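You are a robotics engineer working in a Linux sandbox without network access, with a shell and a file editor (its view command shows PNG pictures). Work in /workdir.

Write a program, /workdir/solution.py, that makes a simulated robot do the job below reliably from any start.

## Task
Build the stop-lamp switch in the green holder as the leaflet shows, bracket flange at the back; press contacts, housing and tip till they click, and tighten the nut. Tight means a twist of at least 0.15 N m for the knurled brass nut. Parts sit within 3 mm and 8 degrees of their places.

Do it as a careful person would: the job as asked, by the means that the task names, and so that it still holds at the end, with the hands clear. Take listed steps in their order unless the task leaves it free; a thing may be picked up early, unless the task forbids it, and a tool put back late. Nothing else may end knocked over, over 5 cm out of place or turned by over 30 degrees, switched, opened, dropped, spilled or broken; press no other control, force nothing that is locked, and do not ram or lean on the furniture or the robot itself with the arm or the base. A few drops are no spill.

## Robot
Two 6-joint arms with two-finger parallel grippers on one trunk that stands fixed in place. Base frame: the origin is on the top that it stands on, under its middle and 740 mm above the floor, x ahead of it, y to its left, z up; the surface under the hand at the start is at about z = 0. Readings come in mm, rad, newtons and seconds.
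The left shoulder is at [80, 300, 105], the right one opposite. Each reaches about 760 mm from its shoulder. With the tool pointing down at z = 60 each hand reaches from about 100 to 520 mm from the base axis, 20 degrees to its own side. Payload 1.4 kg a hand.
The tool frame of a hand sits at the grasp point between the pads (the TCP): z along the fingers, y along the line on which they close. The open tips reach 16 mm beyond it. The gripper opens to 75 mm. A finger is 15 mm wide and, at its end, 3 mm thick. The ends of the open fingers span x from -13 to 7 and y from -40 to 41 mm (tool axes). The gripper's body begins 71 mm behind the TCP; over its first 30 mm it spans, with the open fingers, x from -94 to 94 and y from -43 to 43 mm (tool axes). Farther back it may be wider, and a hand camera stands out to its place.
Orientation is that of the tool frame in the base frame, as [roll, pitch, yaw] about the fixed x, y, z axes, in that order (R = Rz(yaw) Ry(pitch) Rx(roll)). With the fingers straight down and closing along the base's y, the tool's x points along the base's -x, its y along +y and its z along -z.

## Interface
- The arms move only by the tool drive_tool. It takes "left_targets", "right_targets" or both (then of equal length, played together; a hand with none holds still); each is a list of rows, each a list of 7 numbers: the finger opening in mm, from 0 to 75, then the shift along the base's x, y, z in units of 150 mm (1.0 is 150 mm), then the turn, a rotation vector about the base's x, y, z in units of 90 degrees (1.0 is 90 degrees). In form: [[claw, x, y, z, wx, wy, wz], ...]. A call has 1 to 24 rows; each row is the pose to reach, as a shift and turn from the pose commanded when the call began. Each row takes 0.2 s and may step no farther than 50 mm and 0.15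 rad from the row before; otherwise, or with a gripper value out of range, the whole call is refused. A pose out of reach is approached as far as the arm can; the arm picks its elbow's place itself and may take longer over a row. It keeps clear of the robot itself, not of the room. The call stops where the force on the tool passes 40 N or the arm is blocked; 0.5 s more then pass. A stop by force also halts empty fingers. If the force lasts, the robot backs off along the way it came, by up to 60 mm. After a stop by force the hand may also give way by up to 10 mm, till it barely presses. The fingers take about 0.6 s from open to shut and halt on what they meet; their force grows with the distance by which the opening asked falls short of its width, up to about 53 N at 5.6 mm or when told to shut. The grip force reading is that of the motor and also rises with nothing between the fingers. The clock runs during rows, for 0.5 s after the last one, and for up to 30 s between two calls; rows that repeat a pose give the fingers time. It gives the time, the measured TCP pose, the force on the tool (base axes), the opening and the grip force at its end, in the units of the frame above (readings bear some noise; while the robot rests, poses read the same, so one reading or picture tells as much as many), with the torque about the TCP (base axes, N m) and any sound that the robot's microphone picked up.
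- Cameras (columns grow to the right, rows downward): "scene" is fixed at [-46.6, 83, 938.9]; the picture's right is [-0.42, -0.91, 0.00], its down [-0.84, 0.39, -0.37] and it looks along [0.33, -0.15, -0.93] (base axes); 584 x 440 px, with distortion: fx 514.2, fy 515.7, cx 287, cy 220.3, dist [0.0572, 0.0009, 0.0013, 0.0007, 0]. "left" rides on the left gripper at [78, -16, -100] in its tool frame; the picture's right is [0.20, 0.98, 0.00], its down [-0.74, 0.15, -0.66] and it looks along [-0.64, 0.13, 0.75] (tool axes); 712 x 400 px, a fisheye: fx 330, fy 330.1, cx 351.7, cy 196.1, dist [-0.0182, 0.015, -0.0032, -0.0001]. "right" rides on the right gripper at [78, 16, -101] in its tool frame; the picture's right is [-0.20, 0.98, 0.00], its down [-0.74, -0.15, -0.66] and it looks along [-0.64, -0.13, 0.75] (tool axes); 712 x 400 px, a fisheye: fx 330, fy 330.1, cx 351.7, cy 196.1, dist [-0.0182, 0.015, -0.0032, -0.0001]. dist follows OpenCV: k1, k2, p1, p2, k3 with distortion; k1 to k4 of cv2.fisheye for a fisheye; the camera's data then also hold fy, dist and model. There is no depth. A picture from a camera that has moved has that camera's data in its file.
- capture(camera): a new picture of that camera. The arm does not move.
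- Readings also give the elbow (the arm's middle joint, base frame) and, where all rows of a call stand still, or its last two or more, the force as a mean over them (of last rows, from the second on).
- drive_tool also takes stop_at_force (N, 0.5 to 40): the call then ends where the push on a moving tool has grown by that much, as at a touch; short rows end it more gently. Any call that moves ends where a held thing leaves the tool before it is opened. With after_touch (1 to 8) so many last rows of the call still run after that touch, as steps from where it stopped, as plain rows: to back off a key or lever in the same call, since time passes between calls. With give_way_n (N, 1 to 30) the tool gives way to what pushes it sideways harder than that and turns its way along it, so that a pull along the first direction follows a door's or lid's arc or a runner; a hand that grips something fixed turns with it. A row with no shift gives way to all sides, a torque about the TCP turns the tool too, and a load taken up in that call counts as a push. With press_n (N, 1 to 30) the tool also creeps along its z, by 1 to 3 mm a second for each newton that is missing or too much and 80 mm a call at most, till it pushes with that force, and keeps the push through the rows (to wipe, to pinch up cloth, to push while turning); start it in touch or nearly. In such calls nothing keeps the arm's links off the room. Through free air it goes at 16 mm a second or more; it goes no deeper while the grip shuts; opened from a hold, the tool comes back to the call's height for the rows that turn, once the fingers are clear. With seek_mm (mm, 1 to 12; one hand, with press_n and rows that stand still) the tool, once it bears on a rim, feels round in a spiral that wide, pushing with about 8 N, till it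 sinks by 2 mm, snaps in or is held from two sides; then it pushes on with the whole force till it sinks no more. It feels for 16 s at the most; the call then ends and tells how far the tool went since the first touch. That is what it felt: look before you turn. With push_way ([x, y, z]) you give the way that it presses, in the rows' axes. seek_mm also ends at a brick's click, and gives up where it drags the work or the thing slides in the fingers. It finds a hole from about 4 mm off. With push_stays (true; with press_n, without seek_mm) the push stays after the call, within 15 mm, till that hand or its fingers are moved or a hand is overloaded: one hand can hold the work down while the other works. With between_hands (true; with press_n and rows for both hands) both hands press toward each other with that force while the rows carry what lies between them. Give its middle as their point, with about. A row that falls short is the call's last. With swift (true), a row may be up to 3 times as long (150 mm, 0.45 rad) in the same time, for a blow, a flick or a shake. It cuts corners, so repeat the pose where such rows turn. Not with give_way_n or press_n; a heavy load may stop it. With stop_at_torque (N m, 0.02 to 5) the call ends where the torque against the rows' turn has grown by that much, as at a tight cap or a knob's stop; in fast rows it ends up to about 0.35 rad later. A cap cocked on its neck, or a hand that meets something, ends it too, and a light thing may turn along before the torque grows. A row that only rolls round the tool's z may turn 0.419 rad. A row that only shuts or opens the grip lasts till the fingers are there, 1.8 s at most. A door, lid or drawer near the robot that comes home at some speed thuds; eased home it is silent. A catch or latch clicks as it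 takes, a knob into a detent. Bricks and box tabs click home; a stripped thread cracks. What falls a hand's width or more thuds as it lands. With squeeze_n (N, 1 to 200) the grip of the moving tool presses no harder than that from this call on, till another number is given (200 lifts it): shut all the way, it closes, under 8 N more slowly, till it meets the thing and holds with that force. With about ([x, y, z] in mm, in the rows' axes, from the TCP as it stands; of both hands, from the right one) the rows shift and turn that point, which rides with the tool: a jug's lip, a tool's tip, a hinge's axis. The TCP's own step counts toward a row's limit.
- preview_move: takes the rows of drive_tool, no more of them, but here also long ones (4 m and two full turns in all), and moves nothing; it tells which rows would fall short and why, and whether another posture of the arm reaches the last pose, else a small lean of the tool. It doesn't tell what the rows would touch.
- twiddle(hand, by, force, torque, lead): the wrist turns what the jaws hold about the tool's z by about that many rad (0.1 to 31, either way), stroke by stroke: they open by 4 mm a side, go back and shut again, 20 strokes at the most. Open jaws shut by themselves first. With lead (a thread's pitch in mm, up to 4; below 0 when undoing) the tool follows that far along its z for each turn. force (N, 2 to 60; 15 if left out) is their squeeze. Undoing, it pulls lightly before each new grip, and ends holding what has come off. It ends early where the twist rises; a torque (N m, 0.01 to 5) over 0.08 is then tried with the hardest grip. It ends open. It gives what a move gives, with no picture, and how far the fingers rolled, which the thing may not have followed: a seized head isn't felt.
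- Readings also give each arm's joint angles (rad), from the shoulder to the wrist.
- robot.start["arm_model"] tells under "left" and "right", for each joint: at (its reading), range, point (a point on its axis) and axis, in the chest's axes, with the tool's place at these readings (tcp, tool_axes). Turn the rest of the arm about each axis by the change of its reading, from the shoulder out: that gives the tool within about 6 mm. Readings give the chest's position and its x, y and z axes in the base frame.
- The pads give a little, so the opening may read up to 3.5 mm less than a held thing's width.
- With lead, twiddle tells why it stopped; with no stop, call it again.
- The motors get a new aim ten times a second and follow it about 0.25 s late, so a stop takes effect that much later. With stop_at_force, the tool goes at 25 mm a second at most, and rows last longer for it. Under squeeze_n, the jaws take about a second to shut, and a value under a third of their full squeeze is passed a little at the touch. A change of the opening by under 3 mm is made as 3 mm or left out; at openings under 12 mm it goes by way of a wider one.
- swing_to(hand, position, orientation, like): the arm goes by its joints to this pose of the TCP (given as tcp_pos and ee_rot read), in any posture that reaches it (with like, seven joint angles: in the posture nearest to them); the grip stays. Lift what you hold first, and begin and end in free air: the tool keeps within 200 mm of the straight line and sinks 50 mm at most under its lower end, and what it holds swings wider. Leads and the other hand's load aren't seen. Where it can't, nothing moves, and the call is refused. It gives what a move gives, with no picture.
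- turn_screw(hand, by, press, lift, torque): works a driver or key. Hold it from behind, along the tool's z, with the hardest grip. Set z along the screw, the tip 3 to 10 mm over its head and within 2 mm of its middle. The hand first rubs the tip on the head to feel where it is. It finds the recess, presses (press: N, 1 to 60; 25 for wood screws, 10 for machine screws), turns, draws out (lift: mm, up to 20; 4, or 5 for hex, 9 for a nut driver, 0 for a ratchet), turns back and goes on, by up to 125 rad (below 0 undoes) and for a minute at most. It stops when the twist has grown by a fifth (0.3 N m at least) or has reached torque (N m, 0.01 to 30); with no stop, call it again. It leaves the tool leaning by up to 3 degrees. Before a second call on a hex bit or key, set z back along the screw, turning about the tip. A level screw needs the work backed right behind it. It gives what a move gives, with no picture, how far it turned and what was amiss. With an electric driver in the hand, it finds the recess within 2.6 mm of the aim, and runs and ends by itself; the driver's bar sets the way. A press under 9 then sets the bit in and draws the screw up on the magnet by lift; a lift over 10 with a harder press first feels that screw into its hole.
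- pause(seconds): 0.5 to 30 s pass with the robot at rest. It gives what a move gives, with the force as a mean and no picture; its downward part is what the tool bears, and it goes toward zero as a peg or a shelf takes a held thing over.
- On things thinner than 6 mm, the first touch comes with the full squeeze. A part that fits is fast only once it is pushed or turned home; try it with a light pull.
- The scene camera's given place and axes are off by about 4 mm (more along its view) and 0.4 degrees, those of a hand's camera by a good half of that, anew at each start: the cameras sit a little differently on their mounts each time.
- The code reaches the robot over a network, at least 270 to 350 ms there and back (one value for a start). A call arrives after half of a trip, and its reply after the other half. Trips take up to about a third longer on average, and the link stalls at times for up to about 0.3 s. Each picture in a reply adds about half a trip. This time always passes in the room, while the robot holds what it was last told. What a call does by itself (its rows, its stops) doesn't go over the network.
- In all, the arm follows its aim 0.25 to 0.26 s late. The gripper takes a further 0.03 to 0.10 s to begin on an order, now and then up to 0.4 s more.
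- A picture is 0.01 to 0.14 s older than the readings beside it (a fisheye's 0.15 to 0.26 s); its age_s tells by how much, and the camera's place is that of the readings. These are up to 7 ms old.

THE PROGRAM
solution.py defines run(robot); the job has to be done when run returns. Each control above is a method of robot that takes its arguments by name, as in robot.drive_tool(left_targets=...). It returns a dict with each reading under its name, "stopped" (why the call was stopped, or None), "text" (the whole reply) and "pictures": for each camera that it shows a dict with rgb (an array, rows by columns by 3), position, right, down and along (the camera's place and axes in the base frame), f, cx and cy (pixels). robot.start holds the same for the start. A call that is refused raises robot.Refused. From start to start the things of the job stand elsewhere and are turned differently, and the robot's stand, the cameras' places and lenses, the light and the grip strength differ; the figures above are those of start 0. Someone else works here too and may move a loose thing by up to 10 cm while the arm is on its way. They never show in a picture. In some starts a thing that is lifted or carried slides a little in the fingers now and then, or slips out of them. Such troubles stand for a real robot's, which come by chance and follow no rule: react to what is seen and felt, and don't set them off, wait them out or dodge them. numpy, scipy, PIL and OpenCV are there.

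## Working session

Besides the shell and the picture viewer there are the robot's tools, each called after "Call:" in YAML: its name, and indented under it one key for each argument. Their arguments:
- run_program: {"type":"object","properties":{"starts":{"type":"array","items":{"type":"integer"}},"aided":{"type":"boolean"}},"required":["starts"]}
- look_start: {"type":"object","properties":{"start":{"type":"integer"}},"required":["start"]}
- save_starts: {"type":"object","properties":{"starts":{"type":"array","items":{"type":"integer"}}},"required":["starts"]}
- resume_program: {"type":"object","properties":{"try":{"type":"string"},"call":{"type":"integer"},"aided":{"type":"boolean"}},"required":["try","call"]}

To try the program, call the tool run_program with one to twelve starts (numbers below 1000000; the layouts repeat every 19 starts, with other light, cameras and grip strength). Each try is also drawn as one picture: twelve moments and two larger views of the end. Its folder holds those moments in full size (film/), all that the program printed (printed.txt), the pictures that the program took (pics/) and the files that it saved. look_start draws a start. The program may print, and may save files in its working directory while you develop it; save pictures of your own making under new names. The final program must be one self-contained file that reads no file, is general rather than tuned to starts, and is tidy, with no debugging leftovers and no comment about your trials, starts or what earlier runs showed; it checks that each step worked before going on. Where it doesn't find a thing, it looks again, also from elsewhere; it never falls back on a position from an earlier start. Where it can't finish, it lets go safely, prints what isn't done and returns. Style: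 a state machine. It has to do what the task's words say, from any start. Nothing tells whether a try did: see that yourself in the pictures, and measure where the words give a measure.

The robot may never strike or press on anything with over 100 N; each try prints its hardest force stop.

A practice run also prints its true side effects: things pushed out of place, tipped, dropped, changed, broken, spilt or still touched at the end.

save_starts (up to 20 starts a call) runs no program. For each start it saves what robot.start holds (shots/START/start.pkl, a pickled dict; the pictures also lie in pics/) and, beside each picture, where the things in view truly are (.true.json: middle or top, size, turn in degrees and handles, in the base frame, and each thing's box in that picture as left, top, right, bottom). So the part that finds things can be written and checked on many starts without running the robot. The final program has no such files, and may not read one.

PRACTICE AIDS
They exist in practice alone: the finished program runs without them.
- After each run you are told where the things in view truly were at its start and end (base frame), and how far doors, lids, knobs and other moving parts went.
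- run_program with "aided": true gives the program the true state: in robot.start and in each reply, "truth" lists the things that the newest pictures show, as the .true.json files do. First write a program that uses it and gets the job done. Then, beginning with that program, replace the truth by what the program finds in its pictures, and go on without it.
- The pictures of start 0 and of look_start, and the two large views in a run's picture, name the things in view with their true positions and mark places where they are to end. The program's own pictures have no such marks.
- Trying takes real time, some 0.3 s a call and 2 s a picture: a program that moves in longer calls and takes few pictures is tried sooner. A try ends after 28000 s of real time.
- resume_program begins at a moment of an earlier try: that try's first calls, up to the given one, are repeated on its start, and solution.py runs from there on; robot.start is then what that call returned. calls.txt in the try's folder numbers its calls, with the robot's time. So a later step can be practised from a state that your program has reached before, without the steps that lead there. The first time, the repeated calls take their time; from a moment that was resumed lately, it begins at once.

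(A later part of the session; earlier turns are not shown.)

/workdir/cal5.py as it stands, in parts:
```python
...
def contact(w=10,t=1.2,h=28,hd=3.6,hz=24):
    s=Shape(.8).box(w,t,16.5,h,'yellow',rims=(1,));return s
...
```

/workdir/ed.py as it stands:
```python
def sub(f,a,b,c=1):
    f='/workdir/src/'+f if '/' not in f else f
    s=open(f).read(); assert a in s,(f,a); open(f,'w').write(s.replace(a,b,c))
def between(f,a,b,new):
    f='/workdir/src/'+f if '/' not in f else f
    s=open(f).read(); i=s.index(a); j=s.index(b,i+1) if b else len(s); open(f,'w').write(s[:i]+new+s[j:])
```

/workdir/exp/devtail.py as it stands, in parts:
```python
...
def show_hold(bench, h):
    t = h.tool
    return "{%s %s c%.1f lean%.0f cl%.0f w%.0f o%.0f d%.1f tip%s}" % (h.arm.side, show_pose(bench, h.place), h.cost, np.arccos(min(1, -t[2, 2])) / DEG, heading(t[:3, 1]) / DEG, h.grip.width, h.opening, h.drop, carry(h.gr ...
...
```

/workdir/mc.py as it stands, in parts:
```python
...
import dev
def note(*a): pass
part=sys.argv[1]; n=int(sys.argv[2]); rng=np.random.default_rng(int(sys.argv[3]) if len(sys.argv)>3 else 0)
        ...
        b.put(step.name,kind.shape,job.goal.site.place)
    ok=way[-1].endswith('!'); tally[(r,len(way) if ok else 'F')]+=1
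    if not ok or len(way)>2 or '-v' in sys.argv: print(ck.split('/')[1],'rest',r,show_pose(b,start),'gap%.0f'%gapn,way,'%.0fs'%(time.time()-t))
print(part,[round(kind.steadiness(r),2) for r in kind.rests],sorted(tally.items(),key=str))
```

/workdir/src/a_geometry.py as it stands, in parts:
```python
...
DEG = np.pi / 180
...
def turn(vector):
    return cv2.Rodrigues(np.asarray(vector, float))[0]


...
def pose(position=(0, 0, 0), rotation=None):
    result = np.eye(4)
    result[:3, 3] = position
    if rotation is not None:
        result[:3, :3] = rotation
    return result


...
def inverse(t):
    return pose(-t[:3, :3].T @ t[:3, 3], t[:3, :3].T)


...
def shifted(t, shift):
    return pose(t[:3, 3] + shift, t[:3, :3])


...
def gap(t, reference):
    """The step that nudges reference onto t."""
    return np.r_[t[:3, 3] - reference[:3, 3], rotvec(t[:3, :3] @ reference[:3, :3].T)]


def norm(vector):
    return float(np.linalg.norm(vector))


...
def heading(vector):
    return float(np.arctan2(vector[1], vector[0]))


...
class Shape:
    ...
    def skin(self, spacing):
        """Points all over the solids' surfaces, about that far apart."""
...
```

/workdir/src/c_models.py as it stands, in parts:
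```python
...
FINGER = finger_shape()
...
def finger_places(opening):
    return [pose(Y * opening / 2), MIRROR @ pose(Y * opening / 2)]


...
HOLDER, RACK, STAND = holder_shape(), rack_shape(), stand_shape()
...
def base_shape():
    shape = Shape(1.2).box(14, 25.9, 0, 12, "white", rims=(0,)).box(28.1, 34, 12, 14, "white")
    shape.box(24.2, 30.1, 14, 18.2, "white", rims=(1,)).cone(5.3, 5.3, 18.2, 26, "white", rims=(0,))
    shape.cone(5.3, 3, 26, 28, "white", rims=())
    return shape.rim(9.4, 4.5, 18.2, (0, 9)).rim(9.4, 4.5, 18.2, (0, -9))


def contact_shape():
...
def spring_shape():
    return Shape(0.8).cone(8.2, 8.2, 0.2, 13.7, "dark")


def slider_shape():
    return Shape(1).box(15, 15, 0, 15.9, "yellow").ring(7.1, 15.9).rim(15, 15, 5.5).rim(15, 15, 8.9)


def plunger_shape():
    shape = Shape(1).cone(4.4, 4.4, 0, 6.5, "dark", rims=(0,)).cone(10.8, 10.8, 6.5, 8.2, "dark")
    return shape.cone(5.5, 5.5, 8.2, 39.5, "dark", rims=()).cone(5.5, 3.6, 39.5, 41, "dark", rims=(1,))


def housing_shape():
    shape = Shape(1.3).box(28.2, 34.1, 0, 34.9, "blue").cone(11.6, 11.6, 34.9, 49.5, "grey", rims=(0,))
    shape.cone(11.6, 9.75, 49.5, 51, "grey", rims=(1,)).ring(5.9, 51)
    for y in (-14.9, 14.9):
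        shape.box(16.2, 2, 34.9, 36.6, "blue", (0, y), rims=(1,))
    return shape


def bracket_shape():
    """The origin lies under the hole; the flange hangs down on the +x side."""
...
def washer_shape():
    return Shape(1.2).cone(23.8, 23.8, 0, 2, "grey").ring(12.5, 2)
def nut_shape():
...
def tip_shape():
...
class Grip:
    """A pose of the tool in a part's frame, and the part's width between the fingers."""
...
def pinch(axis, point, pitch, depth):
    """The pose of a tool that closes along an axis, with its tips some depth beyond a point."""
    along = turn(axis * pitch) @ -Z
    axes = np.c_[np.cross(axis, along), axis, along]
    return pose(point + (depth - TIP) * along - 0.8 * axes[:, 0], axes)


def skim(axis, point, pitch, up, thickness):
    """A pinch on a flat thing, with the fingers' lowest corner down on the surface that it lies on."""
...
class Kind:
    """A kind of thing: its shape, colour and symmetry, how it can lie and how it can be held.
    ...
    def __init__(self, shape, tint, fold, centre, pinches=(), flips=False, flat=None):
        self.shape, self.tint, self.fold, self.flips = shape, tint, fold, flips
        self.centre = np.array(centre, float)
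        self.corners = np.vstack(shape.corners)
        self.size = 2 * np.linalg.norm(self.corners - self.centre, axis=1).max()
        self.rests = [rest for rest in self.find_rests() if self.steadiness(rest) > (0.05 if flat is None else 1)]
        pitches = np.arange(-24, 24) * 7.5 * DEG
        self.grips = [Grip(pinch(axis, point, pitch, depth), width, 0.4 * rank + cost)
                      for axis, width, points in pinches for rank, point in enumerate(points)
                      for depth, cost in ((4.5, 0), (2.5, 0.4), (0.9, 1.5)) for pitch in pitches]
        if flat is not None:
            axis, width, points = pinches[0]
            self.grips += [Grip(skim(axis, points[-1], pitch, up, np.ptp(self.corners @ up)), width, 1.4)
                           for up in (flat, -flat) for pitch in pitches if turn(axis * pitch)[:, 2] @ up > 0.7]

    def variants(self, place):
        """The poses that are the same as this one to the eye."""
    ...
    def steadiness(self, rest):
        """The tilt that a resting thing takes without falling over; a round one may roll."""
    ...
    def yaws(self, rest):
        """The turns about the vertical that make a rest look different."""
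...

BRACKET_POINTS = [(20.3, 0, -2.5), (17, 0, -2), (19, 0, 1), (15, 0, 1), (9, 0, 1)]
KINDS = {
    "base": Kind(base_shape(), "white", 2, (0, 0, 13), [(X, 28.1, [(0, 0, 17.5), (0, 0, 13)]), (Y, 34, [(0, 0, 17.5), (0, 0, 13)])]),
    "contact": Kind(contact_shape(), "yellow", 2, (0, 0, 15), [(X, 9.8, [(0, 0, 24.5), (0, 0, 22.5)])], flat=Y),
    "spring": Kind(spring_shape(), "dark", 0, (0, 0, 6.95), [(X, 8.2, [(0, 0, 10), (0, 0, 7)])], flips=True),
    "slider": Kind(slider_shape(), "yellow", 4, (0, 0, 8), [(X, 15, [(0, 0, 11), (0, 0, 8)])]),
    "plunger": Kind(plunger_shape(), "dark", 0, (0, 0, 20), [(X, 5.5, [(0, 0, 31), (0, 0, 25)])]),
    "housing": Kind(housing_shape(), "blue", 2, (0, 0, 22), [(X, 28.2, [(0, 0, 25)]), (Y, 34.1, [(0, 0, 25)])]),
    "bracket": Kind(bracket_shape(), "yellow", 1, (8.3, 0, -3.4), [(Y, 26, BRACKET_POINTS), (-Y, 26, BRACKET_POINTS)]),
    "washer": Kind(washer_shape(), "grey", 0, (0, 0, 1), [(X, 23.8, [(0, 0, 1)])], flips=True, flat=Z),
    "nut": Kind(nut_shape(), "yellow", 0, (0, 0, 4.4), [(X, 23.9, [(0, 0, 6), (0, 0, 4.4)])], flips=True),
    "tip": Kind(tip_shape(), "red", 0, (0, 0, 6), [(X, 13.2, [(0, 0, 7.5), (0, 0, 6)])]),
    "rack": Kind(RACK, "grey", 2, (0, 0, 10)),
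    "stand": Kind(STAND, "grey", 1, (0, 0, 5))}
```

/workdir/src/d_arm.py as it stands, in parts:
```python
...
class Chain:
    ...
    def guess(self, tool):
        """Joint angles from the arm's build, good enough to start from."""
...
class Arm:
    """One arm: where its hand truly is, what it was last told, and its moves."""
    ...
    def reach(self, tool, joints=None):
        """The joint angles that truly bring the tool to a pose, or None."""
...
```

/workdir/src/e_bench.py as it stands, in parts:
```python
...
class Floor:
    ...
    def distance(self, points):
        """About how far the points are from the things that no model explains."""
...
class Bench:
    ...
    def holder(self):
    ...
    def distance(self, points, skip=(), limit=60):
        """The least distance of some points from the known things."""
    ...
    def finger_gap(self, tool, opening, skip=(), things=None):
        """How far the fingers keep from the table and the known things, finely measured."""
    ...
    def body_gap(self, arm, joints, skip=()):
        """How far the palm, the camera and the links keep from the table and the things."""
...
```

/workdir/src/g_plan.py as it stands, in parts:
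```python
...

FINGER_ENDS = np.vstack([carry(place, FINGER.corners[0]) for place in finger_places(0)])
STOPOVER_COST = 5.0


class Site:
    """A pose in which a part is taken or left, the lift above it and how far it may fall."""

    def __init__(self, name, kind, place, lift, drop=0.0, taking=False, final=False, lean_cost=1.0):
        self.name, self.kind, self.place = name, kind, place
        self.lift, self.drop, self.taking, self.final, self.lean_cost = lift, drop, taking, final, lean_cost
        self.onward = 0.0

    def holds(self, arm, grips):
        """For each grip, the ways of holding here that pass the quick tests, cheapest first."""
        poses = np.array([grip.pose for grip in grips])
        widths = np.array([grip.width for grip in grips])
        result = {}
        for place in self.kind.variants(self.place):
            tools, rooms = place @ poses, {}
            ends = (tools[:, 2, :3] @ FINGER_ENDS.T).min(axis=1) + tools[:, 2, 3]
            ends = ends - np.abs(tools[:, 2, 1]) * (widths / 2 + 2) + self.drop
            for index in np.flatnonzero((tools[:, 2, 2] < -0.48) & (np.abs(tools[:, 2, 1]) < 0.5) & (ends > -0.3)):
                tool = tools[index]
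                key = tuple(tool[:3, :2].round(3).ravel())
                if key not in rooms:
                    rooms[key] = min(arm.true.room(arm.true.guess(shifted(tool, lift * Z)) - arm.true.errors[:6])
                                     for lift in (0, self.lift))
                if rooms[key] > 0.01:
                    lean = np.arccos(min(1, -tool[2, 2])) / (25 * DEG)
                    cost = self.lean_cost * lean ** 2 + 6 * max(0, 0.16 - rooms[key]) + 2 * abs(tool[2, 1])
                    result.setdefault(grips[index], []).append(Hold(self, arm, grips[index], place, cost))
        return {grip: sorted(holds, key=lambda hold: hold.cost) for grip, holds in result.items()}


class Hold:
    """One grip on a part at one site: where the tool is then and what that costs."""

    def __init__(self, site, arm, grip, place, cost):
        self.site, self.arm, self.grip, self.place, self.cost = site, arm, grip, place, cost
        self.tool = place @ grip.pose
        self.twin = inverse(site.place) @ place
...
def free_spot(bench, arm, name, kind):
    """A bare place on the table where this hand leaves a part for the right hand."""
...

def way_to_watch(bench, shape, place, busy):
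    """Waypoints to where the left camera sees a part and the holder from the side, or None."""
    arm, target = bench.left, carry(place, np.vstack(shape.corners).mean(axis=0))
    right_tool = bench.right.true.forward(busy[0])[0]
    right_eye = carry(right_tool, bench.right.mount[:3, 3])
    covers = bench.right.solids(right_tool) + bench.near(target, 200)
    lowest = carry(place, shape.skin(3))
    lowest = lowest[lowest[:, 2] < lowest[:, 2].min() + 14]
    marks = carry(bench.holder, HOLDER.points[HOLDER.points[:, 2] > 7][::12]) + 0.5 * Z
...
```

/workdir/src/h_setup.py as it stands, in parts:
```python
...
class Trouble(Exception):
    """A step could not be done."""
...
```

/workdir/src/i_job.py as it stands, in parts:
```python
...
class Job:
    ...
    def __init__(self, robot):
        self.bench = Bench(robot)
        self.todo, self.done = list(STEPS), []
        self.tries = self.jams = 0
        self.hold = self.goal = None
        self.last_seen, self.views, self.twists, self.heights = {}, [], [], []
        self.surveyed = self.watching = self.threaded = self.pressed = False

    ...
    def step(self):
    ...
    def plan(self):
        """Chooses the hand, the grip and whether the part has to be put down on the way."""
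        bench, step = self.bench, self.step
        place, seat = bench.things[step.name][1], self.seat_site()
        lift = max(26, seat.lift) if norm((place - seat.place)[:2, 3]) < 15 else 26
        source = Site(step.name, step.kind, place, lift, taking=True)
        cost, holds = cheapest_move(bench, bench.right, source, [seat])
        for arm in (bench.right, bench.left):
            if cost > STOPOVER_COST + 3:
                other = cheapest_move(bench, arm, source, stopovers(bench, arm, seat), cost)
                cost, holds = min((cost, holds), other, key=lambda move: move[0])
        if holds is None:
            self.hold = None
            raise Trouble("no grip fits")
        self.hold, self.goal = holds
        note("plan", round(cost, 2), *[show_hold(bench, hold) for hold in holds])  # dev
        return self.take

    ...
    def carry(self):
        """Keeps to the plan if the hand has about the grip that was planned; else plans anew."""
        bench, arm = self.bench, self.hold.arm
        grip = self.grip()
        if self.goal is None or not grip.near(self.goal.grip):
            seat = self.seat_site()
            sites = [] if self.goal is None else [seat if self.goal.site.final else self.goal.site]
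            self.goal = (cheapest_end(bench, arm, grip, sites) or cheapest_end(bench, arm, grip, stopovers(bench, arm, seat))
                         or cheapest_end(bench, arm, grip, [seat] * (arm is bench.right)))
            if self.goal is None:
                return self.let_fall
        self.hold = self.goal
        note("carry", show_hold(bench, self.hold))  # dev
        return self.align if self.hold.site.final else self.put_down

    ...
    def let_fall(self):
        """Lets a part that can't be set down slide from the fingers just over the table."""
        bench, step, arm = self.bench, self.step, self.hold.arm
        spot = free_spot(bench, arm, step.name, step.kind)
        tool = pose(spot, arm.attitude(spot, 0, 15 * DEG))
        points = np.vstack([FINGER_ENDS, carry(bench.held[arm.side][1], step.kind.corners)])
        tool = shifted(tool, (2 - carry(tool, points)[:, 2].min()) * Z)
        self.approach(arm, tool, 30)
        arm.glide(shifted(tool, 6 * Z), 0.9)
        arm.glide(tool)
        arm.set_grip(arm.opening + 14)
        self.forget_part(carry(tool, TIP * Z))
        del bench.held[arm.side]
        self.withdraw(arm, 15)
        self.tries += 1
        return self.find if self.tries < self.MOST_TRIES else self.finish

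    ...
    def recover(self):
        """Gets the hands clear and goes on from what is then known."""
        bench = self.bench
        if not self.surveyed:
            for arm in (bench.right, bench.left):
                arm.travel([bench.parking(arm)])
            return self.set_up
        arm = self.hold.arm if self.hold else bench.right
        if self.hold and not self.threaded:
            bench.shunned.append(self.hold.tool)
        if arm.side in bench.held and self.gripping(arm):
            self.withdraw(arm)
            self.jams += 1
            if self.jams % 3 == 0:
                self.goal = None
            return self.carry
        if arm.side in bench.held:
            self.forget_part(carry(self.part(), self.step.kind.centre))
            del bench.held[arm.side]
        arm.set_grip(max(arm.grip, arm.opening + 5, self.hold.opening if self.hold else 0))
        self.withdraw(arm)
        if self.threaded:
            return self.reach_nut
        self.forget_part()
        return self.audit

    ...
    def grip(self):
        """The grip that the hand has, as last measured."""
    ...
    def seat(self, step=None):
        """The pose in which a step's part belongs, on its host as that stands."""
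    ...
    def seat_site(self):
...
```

```bash
cd /workdir
cat > p.py <<'E'
from ed import *
between('g_plan.py','FINGER_ENDS =','def way_to_watch','''FINGER_ENDS = np.vstack([carry(place, FINGER.corners[0]) for place in finger_places(0)])
HAND_ENDS = np.array([(97, 0, -86), (-94, 0, -71), (-80, 0, -56)])
STOPOVER_COST = 5.0


class Site:
    """A pose in which a part is taken or left, the lift above it and how far it may fall."""

    def __init__(self, name, kind, place, lift, drop=0.0, final=False, lean_cost=1.0, margin=3):
        self.name, self.kind, self.place = name, kind, place
        self.lift, self.drop, self.final, self.lean_cost, self.margin = lift, drop, final, lean_cost, margin

    def holds(self, arm, grips, takes):
        """The holds that pass the quick tests; takes tells whether for taking, for leaving or for both."""
        poses = np.array([grip.pose for grip in grips])
        widths = np.array([grip.width for grip in grips])
        result = []
        for place in self.kind.variants(self.place):
            tools, rooms = place @ poses, {}
            ends = (tools[:, 2, :3] @ FINGER_ENDS.T).min(axis=1) + tools[:, 2, 3]
            ends = ends - np.abs(tools[:, 2, 1]) * (widths / 2 + 2) + self.drop
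            hand = (tools[:, 2, :3] @ HAND_ENDS.T).min(axis=1) + tools[:, 2, 3]
            for index in np.flatnonzero((tools[:, 2, 2] < -0.48) & (np.abs(tools[:, 2, 1]) < 0.5)
                                        & (ends > -0.3) & (hand > self.margin)):
                tool = tools[index]
                attitude = (self, arm, *tool[:3, :2].round(2).ravel())
                if attitude not in rooms:
                    rooms[attitude] = min(arm.true.room(arm.true.guess(shifted(tool, lift * Z)) - arm.true.errors[:6])
                                          for lift in (0, self.lift))
                if rooms[attitude] > 0.01:
                    lean = np.arccos(min(1, -tool[2, 2])) / (25 * DEG)
                    cost = self.lean_cost * lean ** 2 + 6 * max(0, 0.16 - rooms[attitude]) + 2 * abs(tool[2, 1])
                    result += [Hold(attitude, grips[index], place, taking, cost) for taking in takes]
        return result


class Hold:
    """One grip on a part at one site, to take it or to leave it there, and what that costs."""

    def __init__(self, attitude, grip, place, taking, cost):
        self.attitude, self.grip, self.place, self.taking = attitude, grip, place, taking
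        self.site, self.arm = attitude[:2]
        self.cost = cost + (grip.cost if taking else 0 if self.site.final else STOPOVER_COST)
        self.checked, self.opening, self.drop = False, grip.width + 8, 0.0

    @property
    def tool(self):
        return self.place @ self.grip.pose

    @property
    def twin(self):
        return inverse(self.site.place) @ self.place

    def check(self, bench):
        """Adds what tight room costs; infinite where the hand doesn't fit."""
        site, tool = self.site, self.tool
        self.checked, plain, self.cost = True, self.cost, np.inf
        body = np.inf
        for lift in (0, site.lift / 2, site.lift):
            joints = self.arm.reach(shifted(tool, lift * Z))
            body = -1 if joints is None else min(body, bench.body_gap(self.arm, joints, (site.name,)))
            if body < site.margin:
                return
        shunned = sum(norm(gap(other, tool) * [1, 1, 1, 25, 25, 25]) < 14 for other in bench.shunned)
        self.cost = plain + 2.5 * shunned + 0.15 * max(0, 15 - body) + self.fit_fingers(bench)

    def fit_fingers(self, bench):
        """Chooses the opening and the drop; gives what the lack of room round the fingers costs."""
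        site, width, skip = self.site, self.grip.width, (self.site.name,)
        if self.taking and bench.finger_gap(self.tool, width + 1.5, things=[(site.kind.shape, self.place)]) < 0:
            return np.inf
        flat = np.ptp(carry(self.place, site.kind.corners)[:, 2]) < 3
        spares, best = (9, 6, 4.5) if self.taking else (5, 3.6), np.inf
        drops = np.linspace(0, site.drop, 4) if site.drop and not self.taking else [0]
        for spare, drop in itertools.product(spares, drops):
            extra = 0.25 * (spares[0] - spare) + 0.2 * drop
            if extra >= best:
                continue
            tool = shifted(self.tool, drop * Z)
            near = min(bench.finger_gap(tool, opening, skip) for opening in (width, width + spare))
            if near < (-0.3 if flat else 0.4):
                continue
            aside = min(bench.finger_gap(shifted(tool, lift * Z), width + spare, skip) for lift in (3, 8, 16))
            tips = np.vstack([carry(tool @ place, FINGER.skin(7)) for place in finger_places(width + spare)])
            unknown = bench.floor.distance(tips).min()
            extra += 0.4 * max(0, 1.5 - near) + 0.6 * max(0, 4 - aside) + 0.5 * max(0, 5 - unknown)
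            if aside > 0.4 and unknown > -3 and extra < best:
                best, self.opening, self.drop = extra, width + spare, drop
        return best


def cheapest_chain(bench, holds, start, seat):
    """About the cheapest chain of holds from a site, or from a hand's grip, to the seat; and its cost.

    Holds are checked only as a chain needs them. One that fails casts doubt on those of its attitude.
    """
    nodes, attitudes = {seat: 0, start: 1}, {}
    links = [(hold.site, (hold.arm, hold.grip))[::1 if hold.taking else -1] for hold in holds]
    tails, heads = np.int32([[nodes.setdefault(node, len(nodes)) for node in link] for link in links]).reshape(-1, 2).T
    groups = np.array([attitudes.setdefault(hold.attitude, len(attitudes)) for hold in holds])
    costs, unchecked = np.array([hold.cost for hold in holds]), np.array([not hold.checked for hold in holds])
    for checks in range(900):
        weights, ahead = costs + unchecked * (0.4 + 0.012 * checks), np.r_[0, np.full(len(nodes) - 1, np.inf)]
        for _ in range(8):
            np.minimum.at(ahead, tails, weights + ahead[heads])
        if np.isinf(ahead[1]):
            break
        chain = []
        while not chain or heads[chain[-1]]:
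            node = heads[chain[-1]] if chain else 1
            chain.append(np.where(tails == node, weights + ahead[heads], np.inf).argmin())
        if not unchecked[chain].any():
            return [holds[index] for index in chain], costs[chain].sum()
        for index in chain[-1:] + chain:
            if unchecked[index]:
                holds[index].check(bench)
                costs[index], unchecked[index] = holds[index].cost, False
                if np.isinf(costs[index]):
                    costs[unchecked & (groups == groups[index])] += 0.7
                    break
    return None, np.inf


def free_spots(bench, name, kind, arm):
    """Yields bare places on the table, well apart, where this hand may leave a part for the right hand."""
    def cost(spot):
        radius = norm((spot - bench.right.base)[:2])
        room = bench.room(np.array([spot + 3 * Z]), (name,), 110) - kind.size / 2
        stretch = max(0, norm((spot - arm.base)[:2]) - 380)
        tight = 3 * max(0, 45 - room) + 0.7 * max(0, 90 - room) + 1000 * (room < 15)
        return tight + 0.6 * abs(radius - 255) + stretch + 0.15 * norm(spot - bench.holder[:3, 3])

    spots = sorted((np.array([x, y, 0.0]) for x in range(120, 420, 12) for y in range(-400, 200, 12)), key=cost)
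    while spots:
        yield spots[0]
        spots = [spot for spot in spots if norm(spot - spots[0]) > 85]


def stopovers(bench, seat, arm):
    """Yields groups of sites where a part may be left on its way, the likeliest first.

    A sheet may also lie on the rack with its head over the edge, where a hand can lean farther.
    """
    name, kind = seat.name, seat.kind
    rests = [rest for rest in kind.rests if kind.steadiness(rest) > 0.41]
    if kind.shape.sheets and "rack" in bench.things:
        rack, head = bench.things["rack"][1], heading(rests[0][:3, 2])
        edges = [(side * 11, y, np.pi * (side < 0)) for side in (-1, 1) for y in (-40, -20, 0, 20, 40)]
        edges += [(0, side * 52.4, side * np.pi / 2) for side in (-1, 1)]
        places = [rack @ pose((x, y, RACK.high[2]), turn(Z * (yaw - head))) @ rests[0] for x, y, yaw in edges]
        yield [Site(name, kind, place, 30, margin=6) for place in places
               if bench.distance(carry(place, kind.shape.skin(2)) + 5 * Z, (name,)) > 4]
    for spot in itertools.islice(free_spots(bench, name, kind, arm), 6):
        yield [Site(name, kind, pose(spot, turn(Z * yaw)) @ rest, 30, drop=1.0, margin=6)
               for rest in rests for yaw in kind.yaws(rest)[::2]]


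def best_way(bench, seat, source=None, arm=None, grip=None, toll=0.0):
    """The holds that bring a part to its seat, from a site or from a hand's grip; or None.

    Stopovers are added till the way is cheap enough. The toll is for keeping the grip to the end.
    """
    grips, arms = seat.kind.grips, (bench.right, bench.left)
    holds = seat.holds(bench.right, grips, [False]) if source else []
    if source:
        start, arm = source, arms[bool(source.place[1, 3] > bench.holder[1, 3] + 60)]
        holds += [hold for hand in arms for hold in source.holds(hand, grips, [True])]
    else:
        start, holds = (arm, grip), seat.holds(arm, [grip], [False]) if arm is bench.right else []
        for hold in holds:
            hold.cost += toll
    way, cost = cheapest_chain(bench, holds, start, seat)
    if cost > STOPOVER_COST + 3 and not source:
        holds += seat.holds(bench.right, grips, [False])
    for count, sites in enumerate(stopovers(bench, seat, arm) if cost > STOPOVER_COST + 3 else ()):
        for site, hand in itertools.product(sites, arms):
            if norm((site.place[:3, 3] - hand.base)[:2]) < 500:
                holds += site.holds(hand, grips, [True, False])
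                holds += site.holds(hand, [grip], [False]) if hand is arm and not source else []
        way, cost = min((way, cost), cheapest_chain(bench, holds, start, seat), key=lambda found: found[1])
        if cost < 14 + 5 * count:
            break
    note("way", round(cost, 1), len(holds), sum(h.checked for h in holds), *[show_hold(bench, hold) for hold in way or []])  # dev
    return way


''')
between('i_job.py','        source = Site(','        return self.take','''        way = best_way(bench, seat, source=Site(step.name, step.kind, place, lift))
        self.hold, self.goal = way[:2] if way else (None, None)
        if way is None:
            raise Trouble("no grip fits")
''')
between('i_job.py','        if self.goal is None or not grip.near','        self.hold = self.goal','''        if self.goal is None or not grip.near(self.goal.grip):
            way = best_way(bench, self.seat_site(), arm=arm, grip=grip, toll=4 * self.jams)
            if way is None:
                return self.let_fall
            self.goal = way[0]
''')
sub('i_job.py','''            if self.jams % 3 == 0:
                self.goal = None
''','''            if self.jams > 1:
                self.goal = None
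''')
sub('i_job.py','spot = free_spot(bench, arm, step.name, step.kind)','spot = next(free_spots(bench, step.name, step.kind, arm))')
sub('i_job.py','''        self.hold, self.goal = way[:2] if way else (None, None)
''','''        self.hold, self.goal, self.jams = *(way[:2] if way else (None, None)), 0
''')
sub('c_models.py','along = turn(axis * pitch) @ -Z','along = turn(axis * pitch) @ (-Y if axis is Z else -Z)')
sub('c_models.py','width, 0.4 * rank + cost)','width, 0.4 * rank + cost + 2 * (axis is Z))')
sub('c_models.py','''Grip(skim(axis, points[-1], pitch, up, np.ptp(self.corners @ up)), width, 1.4)
                           for up in (flat, -flat) for pitch in pitches if turn(axis * pitch)[:, 2] @ up > 0.7]''','''Grip(skim(axis, points[0], pitch, up, np.ptp(self.corners @ up)), width, 1.4)
                           for axis, width, points in pinches for up in (flat, -flat) for pitch in pitches
                           if pinch(axis, points[0], pitch, 0)[:3, 2] @ up < -0.85]''')
sub('c_models.py','''            axis, width, points = pinches[0]
''','')
between('c_models.py','BRACKET_POINTS =',None,'''BRACKET_POINTS = [(20.3, 0, -2.5), (17, 0, -2), (19, 0, 1), (15, 0, 1), (9, 0, 1)]
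KINDS = {
    "base": Kind(base_shape(), "white", 2, (0, 0, 13), [(X, 28.1, on_axis(17.5, 13)), (Y, 34, on_axis(17.5, 13))]),
    "contact": Kind(contact_shape(), "yellow", 2, (0, 0, 16.2), [(X, 9.8, on_axis(24.5)), (Z, 28, on_axis(14))], flat=Y),
    "spring": Kind(spring_shape(), "dark", 0, (0, 0, 6.95), [(X, 8.2, on_axis(10, 7)), (Z, 13.5, on_axis(7))], flips=True),
    "slider": Kind(slider_shape(), "yellow", 4, (0, 0, 8), [(X, 15, on_axis(11, 8)), (Z, 15.9, on_axis(8))]),
    "plunger": Kind(plunger_shape(), "dark", 0, (0, 0, 20), [(X, 5.5, on_axis(31, 25))]),
    "housing": Kind(housing_shape(), "blue", 2, (0, 0, 22), [(X, 28.2, on_axis(25)), (Y, 34.1, on_axis(25))]),
    "bracket": Kind(bracket_shape(), "yellow", 1, (8.3, 0, -3.4), [(Y, 26, BRACKET_POINTS), (-Y, 26, BRACKET_POINTS)]),
    "washer": Kind(washer_shape(), "grey", 0, (0, 0, 1), [(X, 23.8, on_axis(1))], flips=True, flat=Z),
    "nut": Kind(nut_shape(), "yellow", 0, (0, 0, 4.4), [(X, 23.9, on_axis(6, 4.4)), (Z, 8.8, on_axis(4.4))], flips=True),
    "tip": Kind(tip_shape(), "red", 0, (0, 0, 6), [(X, 13.2, on_axis(7.5, 6)), (Z, 11.6, on_axis(5.8))]),
    "rack": Kind(RACK, "grey", 2, (0, 0, 10)),
    "stand": Kind(STAND, "grey", 1, (0, 0, 5))}
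''')
sub('c_models.py','''BRACKET_POINTS =''','''def on_axis(*heights):
    return [height * Z for height in heights]


BRACKET_POINTS =''')
E
python3 p.py && ./build.sh exp/devtail.py && sed -i 's/^def note(\*a): pass/dev.note=lambda *a: (print("     ",*a) if "-vv" in sys.argv else None)/' mc.py && sed -i 's/tally\[(r,/tally[(int(r),/; s/\[round(kind.steadiness(r),2)/[round(float(kind.steadiness(r)),2)/' mc.py && (timeout 400 python3 -u mc.py plunger 9 0 -v > v/mc1.txt 2>&1 &  timeout 400 python3 -u mc.py "left contact" 6 0 -v -vv > v/mc2.txt 2>&1; wait); cat v/mc1.txt; cut -c1-500 v/mc2.txt
```

```text
021_start20 rest 2 <-20.3 54.1 41.0 t180 y11> gap7 ['FAIL'] 13s
021_start24 rest 1 <48.1 0.3 6.0 t95 y34> gap14 ['FAIL'] 26s
021_start25 rest 0 <-123.1 -56.5 0.0 t0 y79> gap21 ['r0>0!'] 0s
021_start20 rest 0 <-28.5 92.1 -0.0 t0 y21> gap2 ['r0>0!'] 0s
021_start24 rest 0 <90.0 -105.5 0.0 t0 y166> gap20 ['r0>0!'] 0s
021_start25 rest 1 <-109.3 14.0 6.0 t95 y-31> gap29 ['FAIL'] 30s
021_start20 rest 2 <-20.0 105.2 41.0 t180 y24> gap10 ['FAIL'] 6s
021_start24 rest 2 <43.2 -15.9 41.0 t180 y-168> gap9 ['FAIL'] 19s
021_start25 rest 0 <-116.6 -10.6 0.0 t0 y11> gap43 ['r0>0!'] 0s
plunger [0.11, 0.67, 0.08] [((0, 1), 4), ((1, 'F'), 2), ((2, 'F'), 3)]
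      way 24.1 11222 37 {left <-2.0 212.1 0.5 t90 y15> c2.9 lean15 cl15 w10 o19 d0.0 tip[ 0.   0.7 21.3]} {left <-49.8 153.7 21.8 t90 y-90> c5.5 lean15 cl-90 w10 o15 d0.0 tip[ 0.   0.7 21.3]} {right <-49.8 153.7 21.8 t90 y-90> c5.9 lean45 cl-90 w10 o19 d0.0 tip[ 0.  -2.3 23.3]} {right <0.0 9.1 15.1 t0 y-179> c9.7 lean45 cl-179 w10 o15 d0.0 tip[ 0.  -2.3 23.3]}
      way 15.6 7118 12 {right <-49.8 153.7 21.8 t90 y-90> c5.9 lean45 cl-90 w10 o19 d0.0 tip[ 0.  -2.3 23.3]} {right <0.0 9.1 15.1 t0 y-179> c9.7 lean45 cl-179 w10 o15 d0.0 tip[ 0.  -2.3 23.3]}
021_start20 rest 0 <-2.0 212.1 0.5 t90 y15> gap28 ['l15>15', 'r45>45!'] 4s
      way 25.4 10027 81 {right <-28.6 54.9 0.5 t90 y112> c2.6 lean7 cl113 w10 o19 d0.0 tip[ 0.  -0.3 22.1]} {right <-49.9 173.8 21.9 t90 y90> c5.4 lean8 cl90 w10 o15 d0.0 tip[ 0.  -0.3 22.1]} {right <-49.9 173.8 21.9 t90 y-90> c3.7 lean38 cl-90 w10 o19 d0.0 tip[ 0.  -2.5 23.6]} {right <0.3 9.2 15.1 t0 y180> c13.7 lean52 cl180 w10 o15 d0.0 tip[ 0.  -2.5 23.6]}
      way 16.0 7170 12 {right <-49.9 173.8 21.9 t90 y-90> c6.3 lean45 cl-90 w10 o19 d0.0 tip[ 0.  -2.3 23.3]} {right <0.3 9.2 15.1 t0 y180> c9.7 lean45 cl180 w10 o15 d0.0 tip[ 0.  -2.3 23.3]}
021_start24 rest 0 <-28.6 54.9 0.5 t90 y-68> gap4 ['r7>8', 'r45>45!'] 5s
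      way inf 14411 74
021_start25 rest 0 <67.7 -28.7 0.5 t90 y-114> gap8 ['FAIL'] 4s
      way 25.3 9284 70 {right <-34.9 27.3 0.5 t90 y-99> c4.3 lean7 cl-99 w10 o14 d0.0 tip[ 0.   0.1 23.4]} {right <-49.8 153.7 21.8 t90 y-90> c5.3 lean7 cl-90 w10 o15 d0.0 tip[ 0.   0.1 23.4]} {right <-49.8 153.7 21.8 t90 y-90> c5.9 lean45 cl-90 w10 o19 d0.0 tip[ 0.  -2.3 23.3]} {right <0.0 9.1 15.1 t0 y-179> c9.7 lean45 cl-179 w10 o15 d0.0 tip[ 0.  -2.3 23.3]}
      way 15.6 7118 12 {right <-49.8 153.7 21.8 t90 y-90> c5.9 lean45 cl-90 w10 o19 d0.0 tip[ 0.  -2.3 23.3]} {right <0.0 9.1 15.1 t0 y-179> c9.7 lean45 cl-179 w10 o15 d0.0 tip[ 0.  -2.3 23.3]}
021_start20 rest 0 <-34.9 27.3 0.5 t90 y-99> gap3 ['r7>7', 'r45>45!'] 5s
      way 26.0 10037 94 {right <-52.9 35.9 0.5 t90 y143> c2.5 lean0 cl54 w28 o37 d0.0 tip[-0.6 -0.4 14. ]} {right <-49.9 133.8 21.9 t90 y-90> c6.1 lean0 cl-180 w28 o33 d0.0 tip[-0.6 -0.4 14. ]} {right <-49.9 133.8 21.9 t90 y-90> c3.6 lean38 cl-90 w10 o19 d0.0 tip[ 0.  -2.5 23.6]} {right <0.3 9.2 15.1 t0 y180> c13.7 lean52 cl180 w10 o15 d0.0 tip[ 0.  -2.5 23.6]}
      way 17.4 7163 18 {right <-49.9 133.8 21.9 t90 y-90> c3.6 lean38 cl-90 w10 o19 d0.0 tip[ 0.  -2.5 23.6]} {right <0.3 9.2 15.1 t0 y180> c13.7 lean52 cl180 w10 o15 d0.0 tip[ 0.  -2.5 23.6]}
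021_start24 rest 0 <-52.9 35.9 0.5 t90 y143> gap5 ['r0>0', 'r38>52!'] 7s
      way inf 16916 79
021_start25 rest 0 <23.5 139.0 0.5 t90 y157> gap54 ['FAIL'] 4s
left contact [9.74] [((0, 'F'), 2), ((0, 2), 4)]
```

```bash
cd /workdir && ls && wc -l src/*
```

```text
__pycache__
bak
build.sh
cal1.pkl
cal1.py
cal2.py
cal3.py
cal4.py
cal5.py
dev.py
ed.py
exp
fake.py
finger.pkl
kin.py
lg
mc.py
p.py
pics
runs
sheet.py
shots
solution.py
src
start0
t.py
t2.py
t3.py
t4.py
tools.py
v
views.pkl
   236 src/a_geometry.py
   382 src/b_vision.py
   253 src/c_models.py
   356 src/d_arm.py
   252 src/e_bench.py
   254 src/f_find.py
   241 src/g_plan.py
   107 src/h_setup.py
   606 src/i_job.py
  2687 total
```

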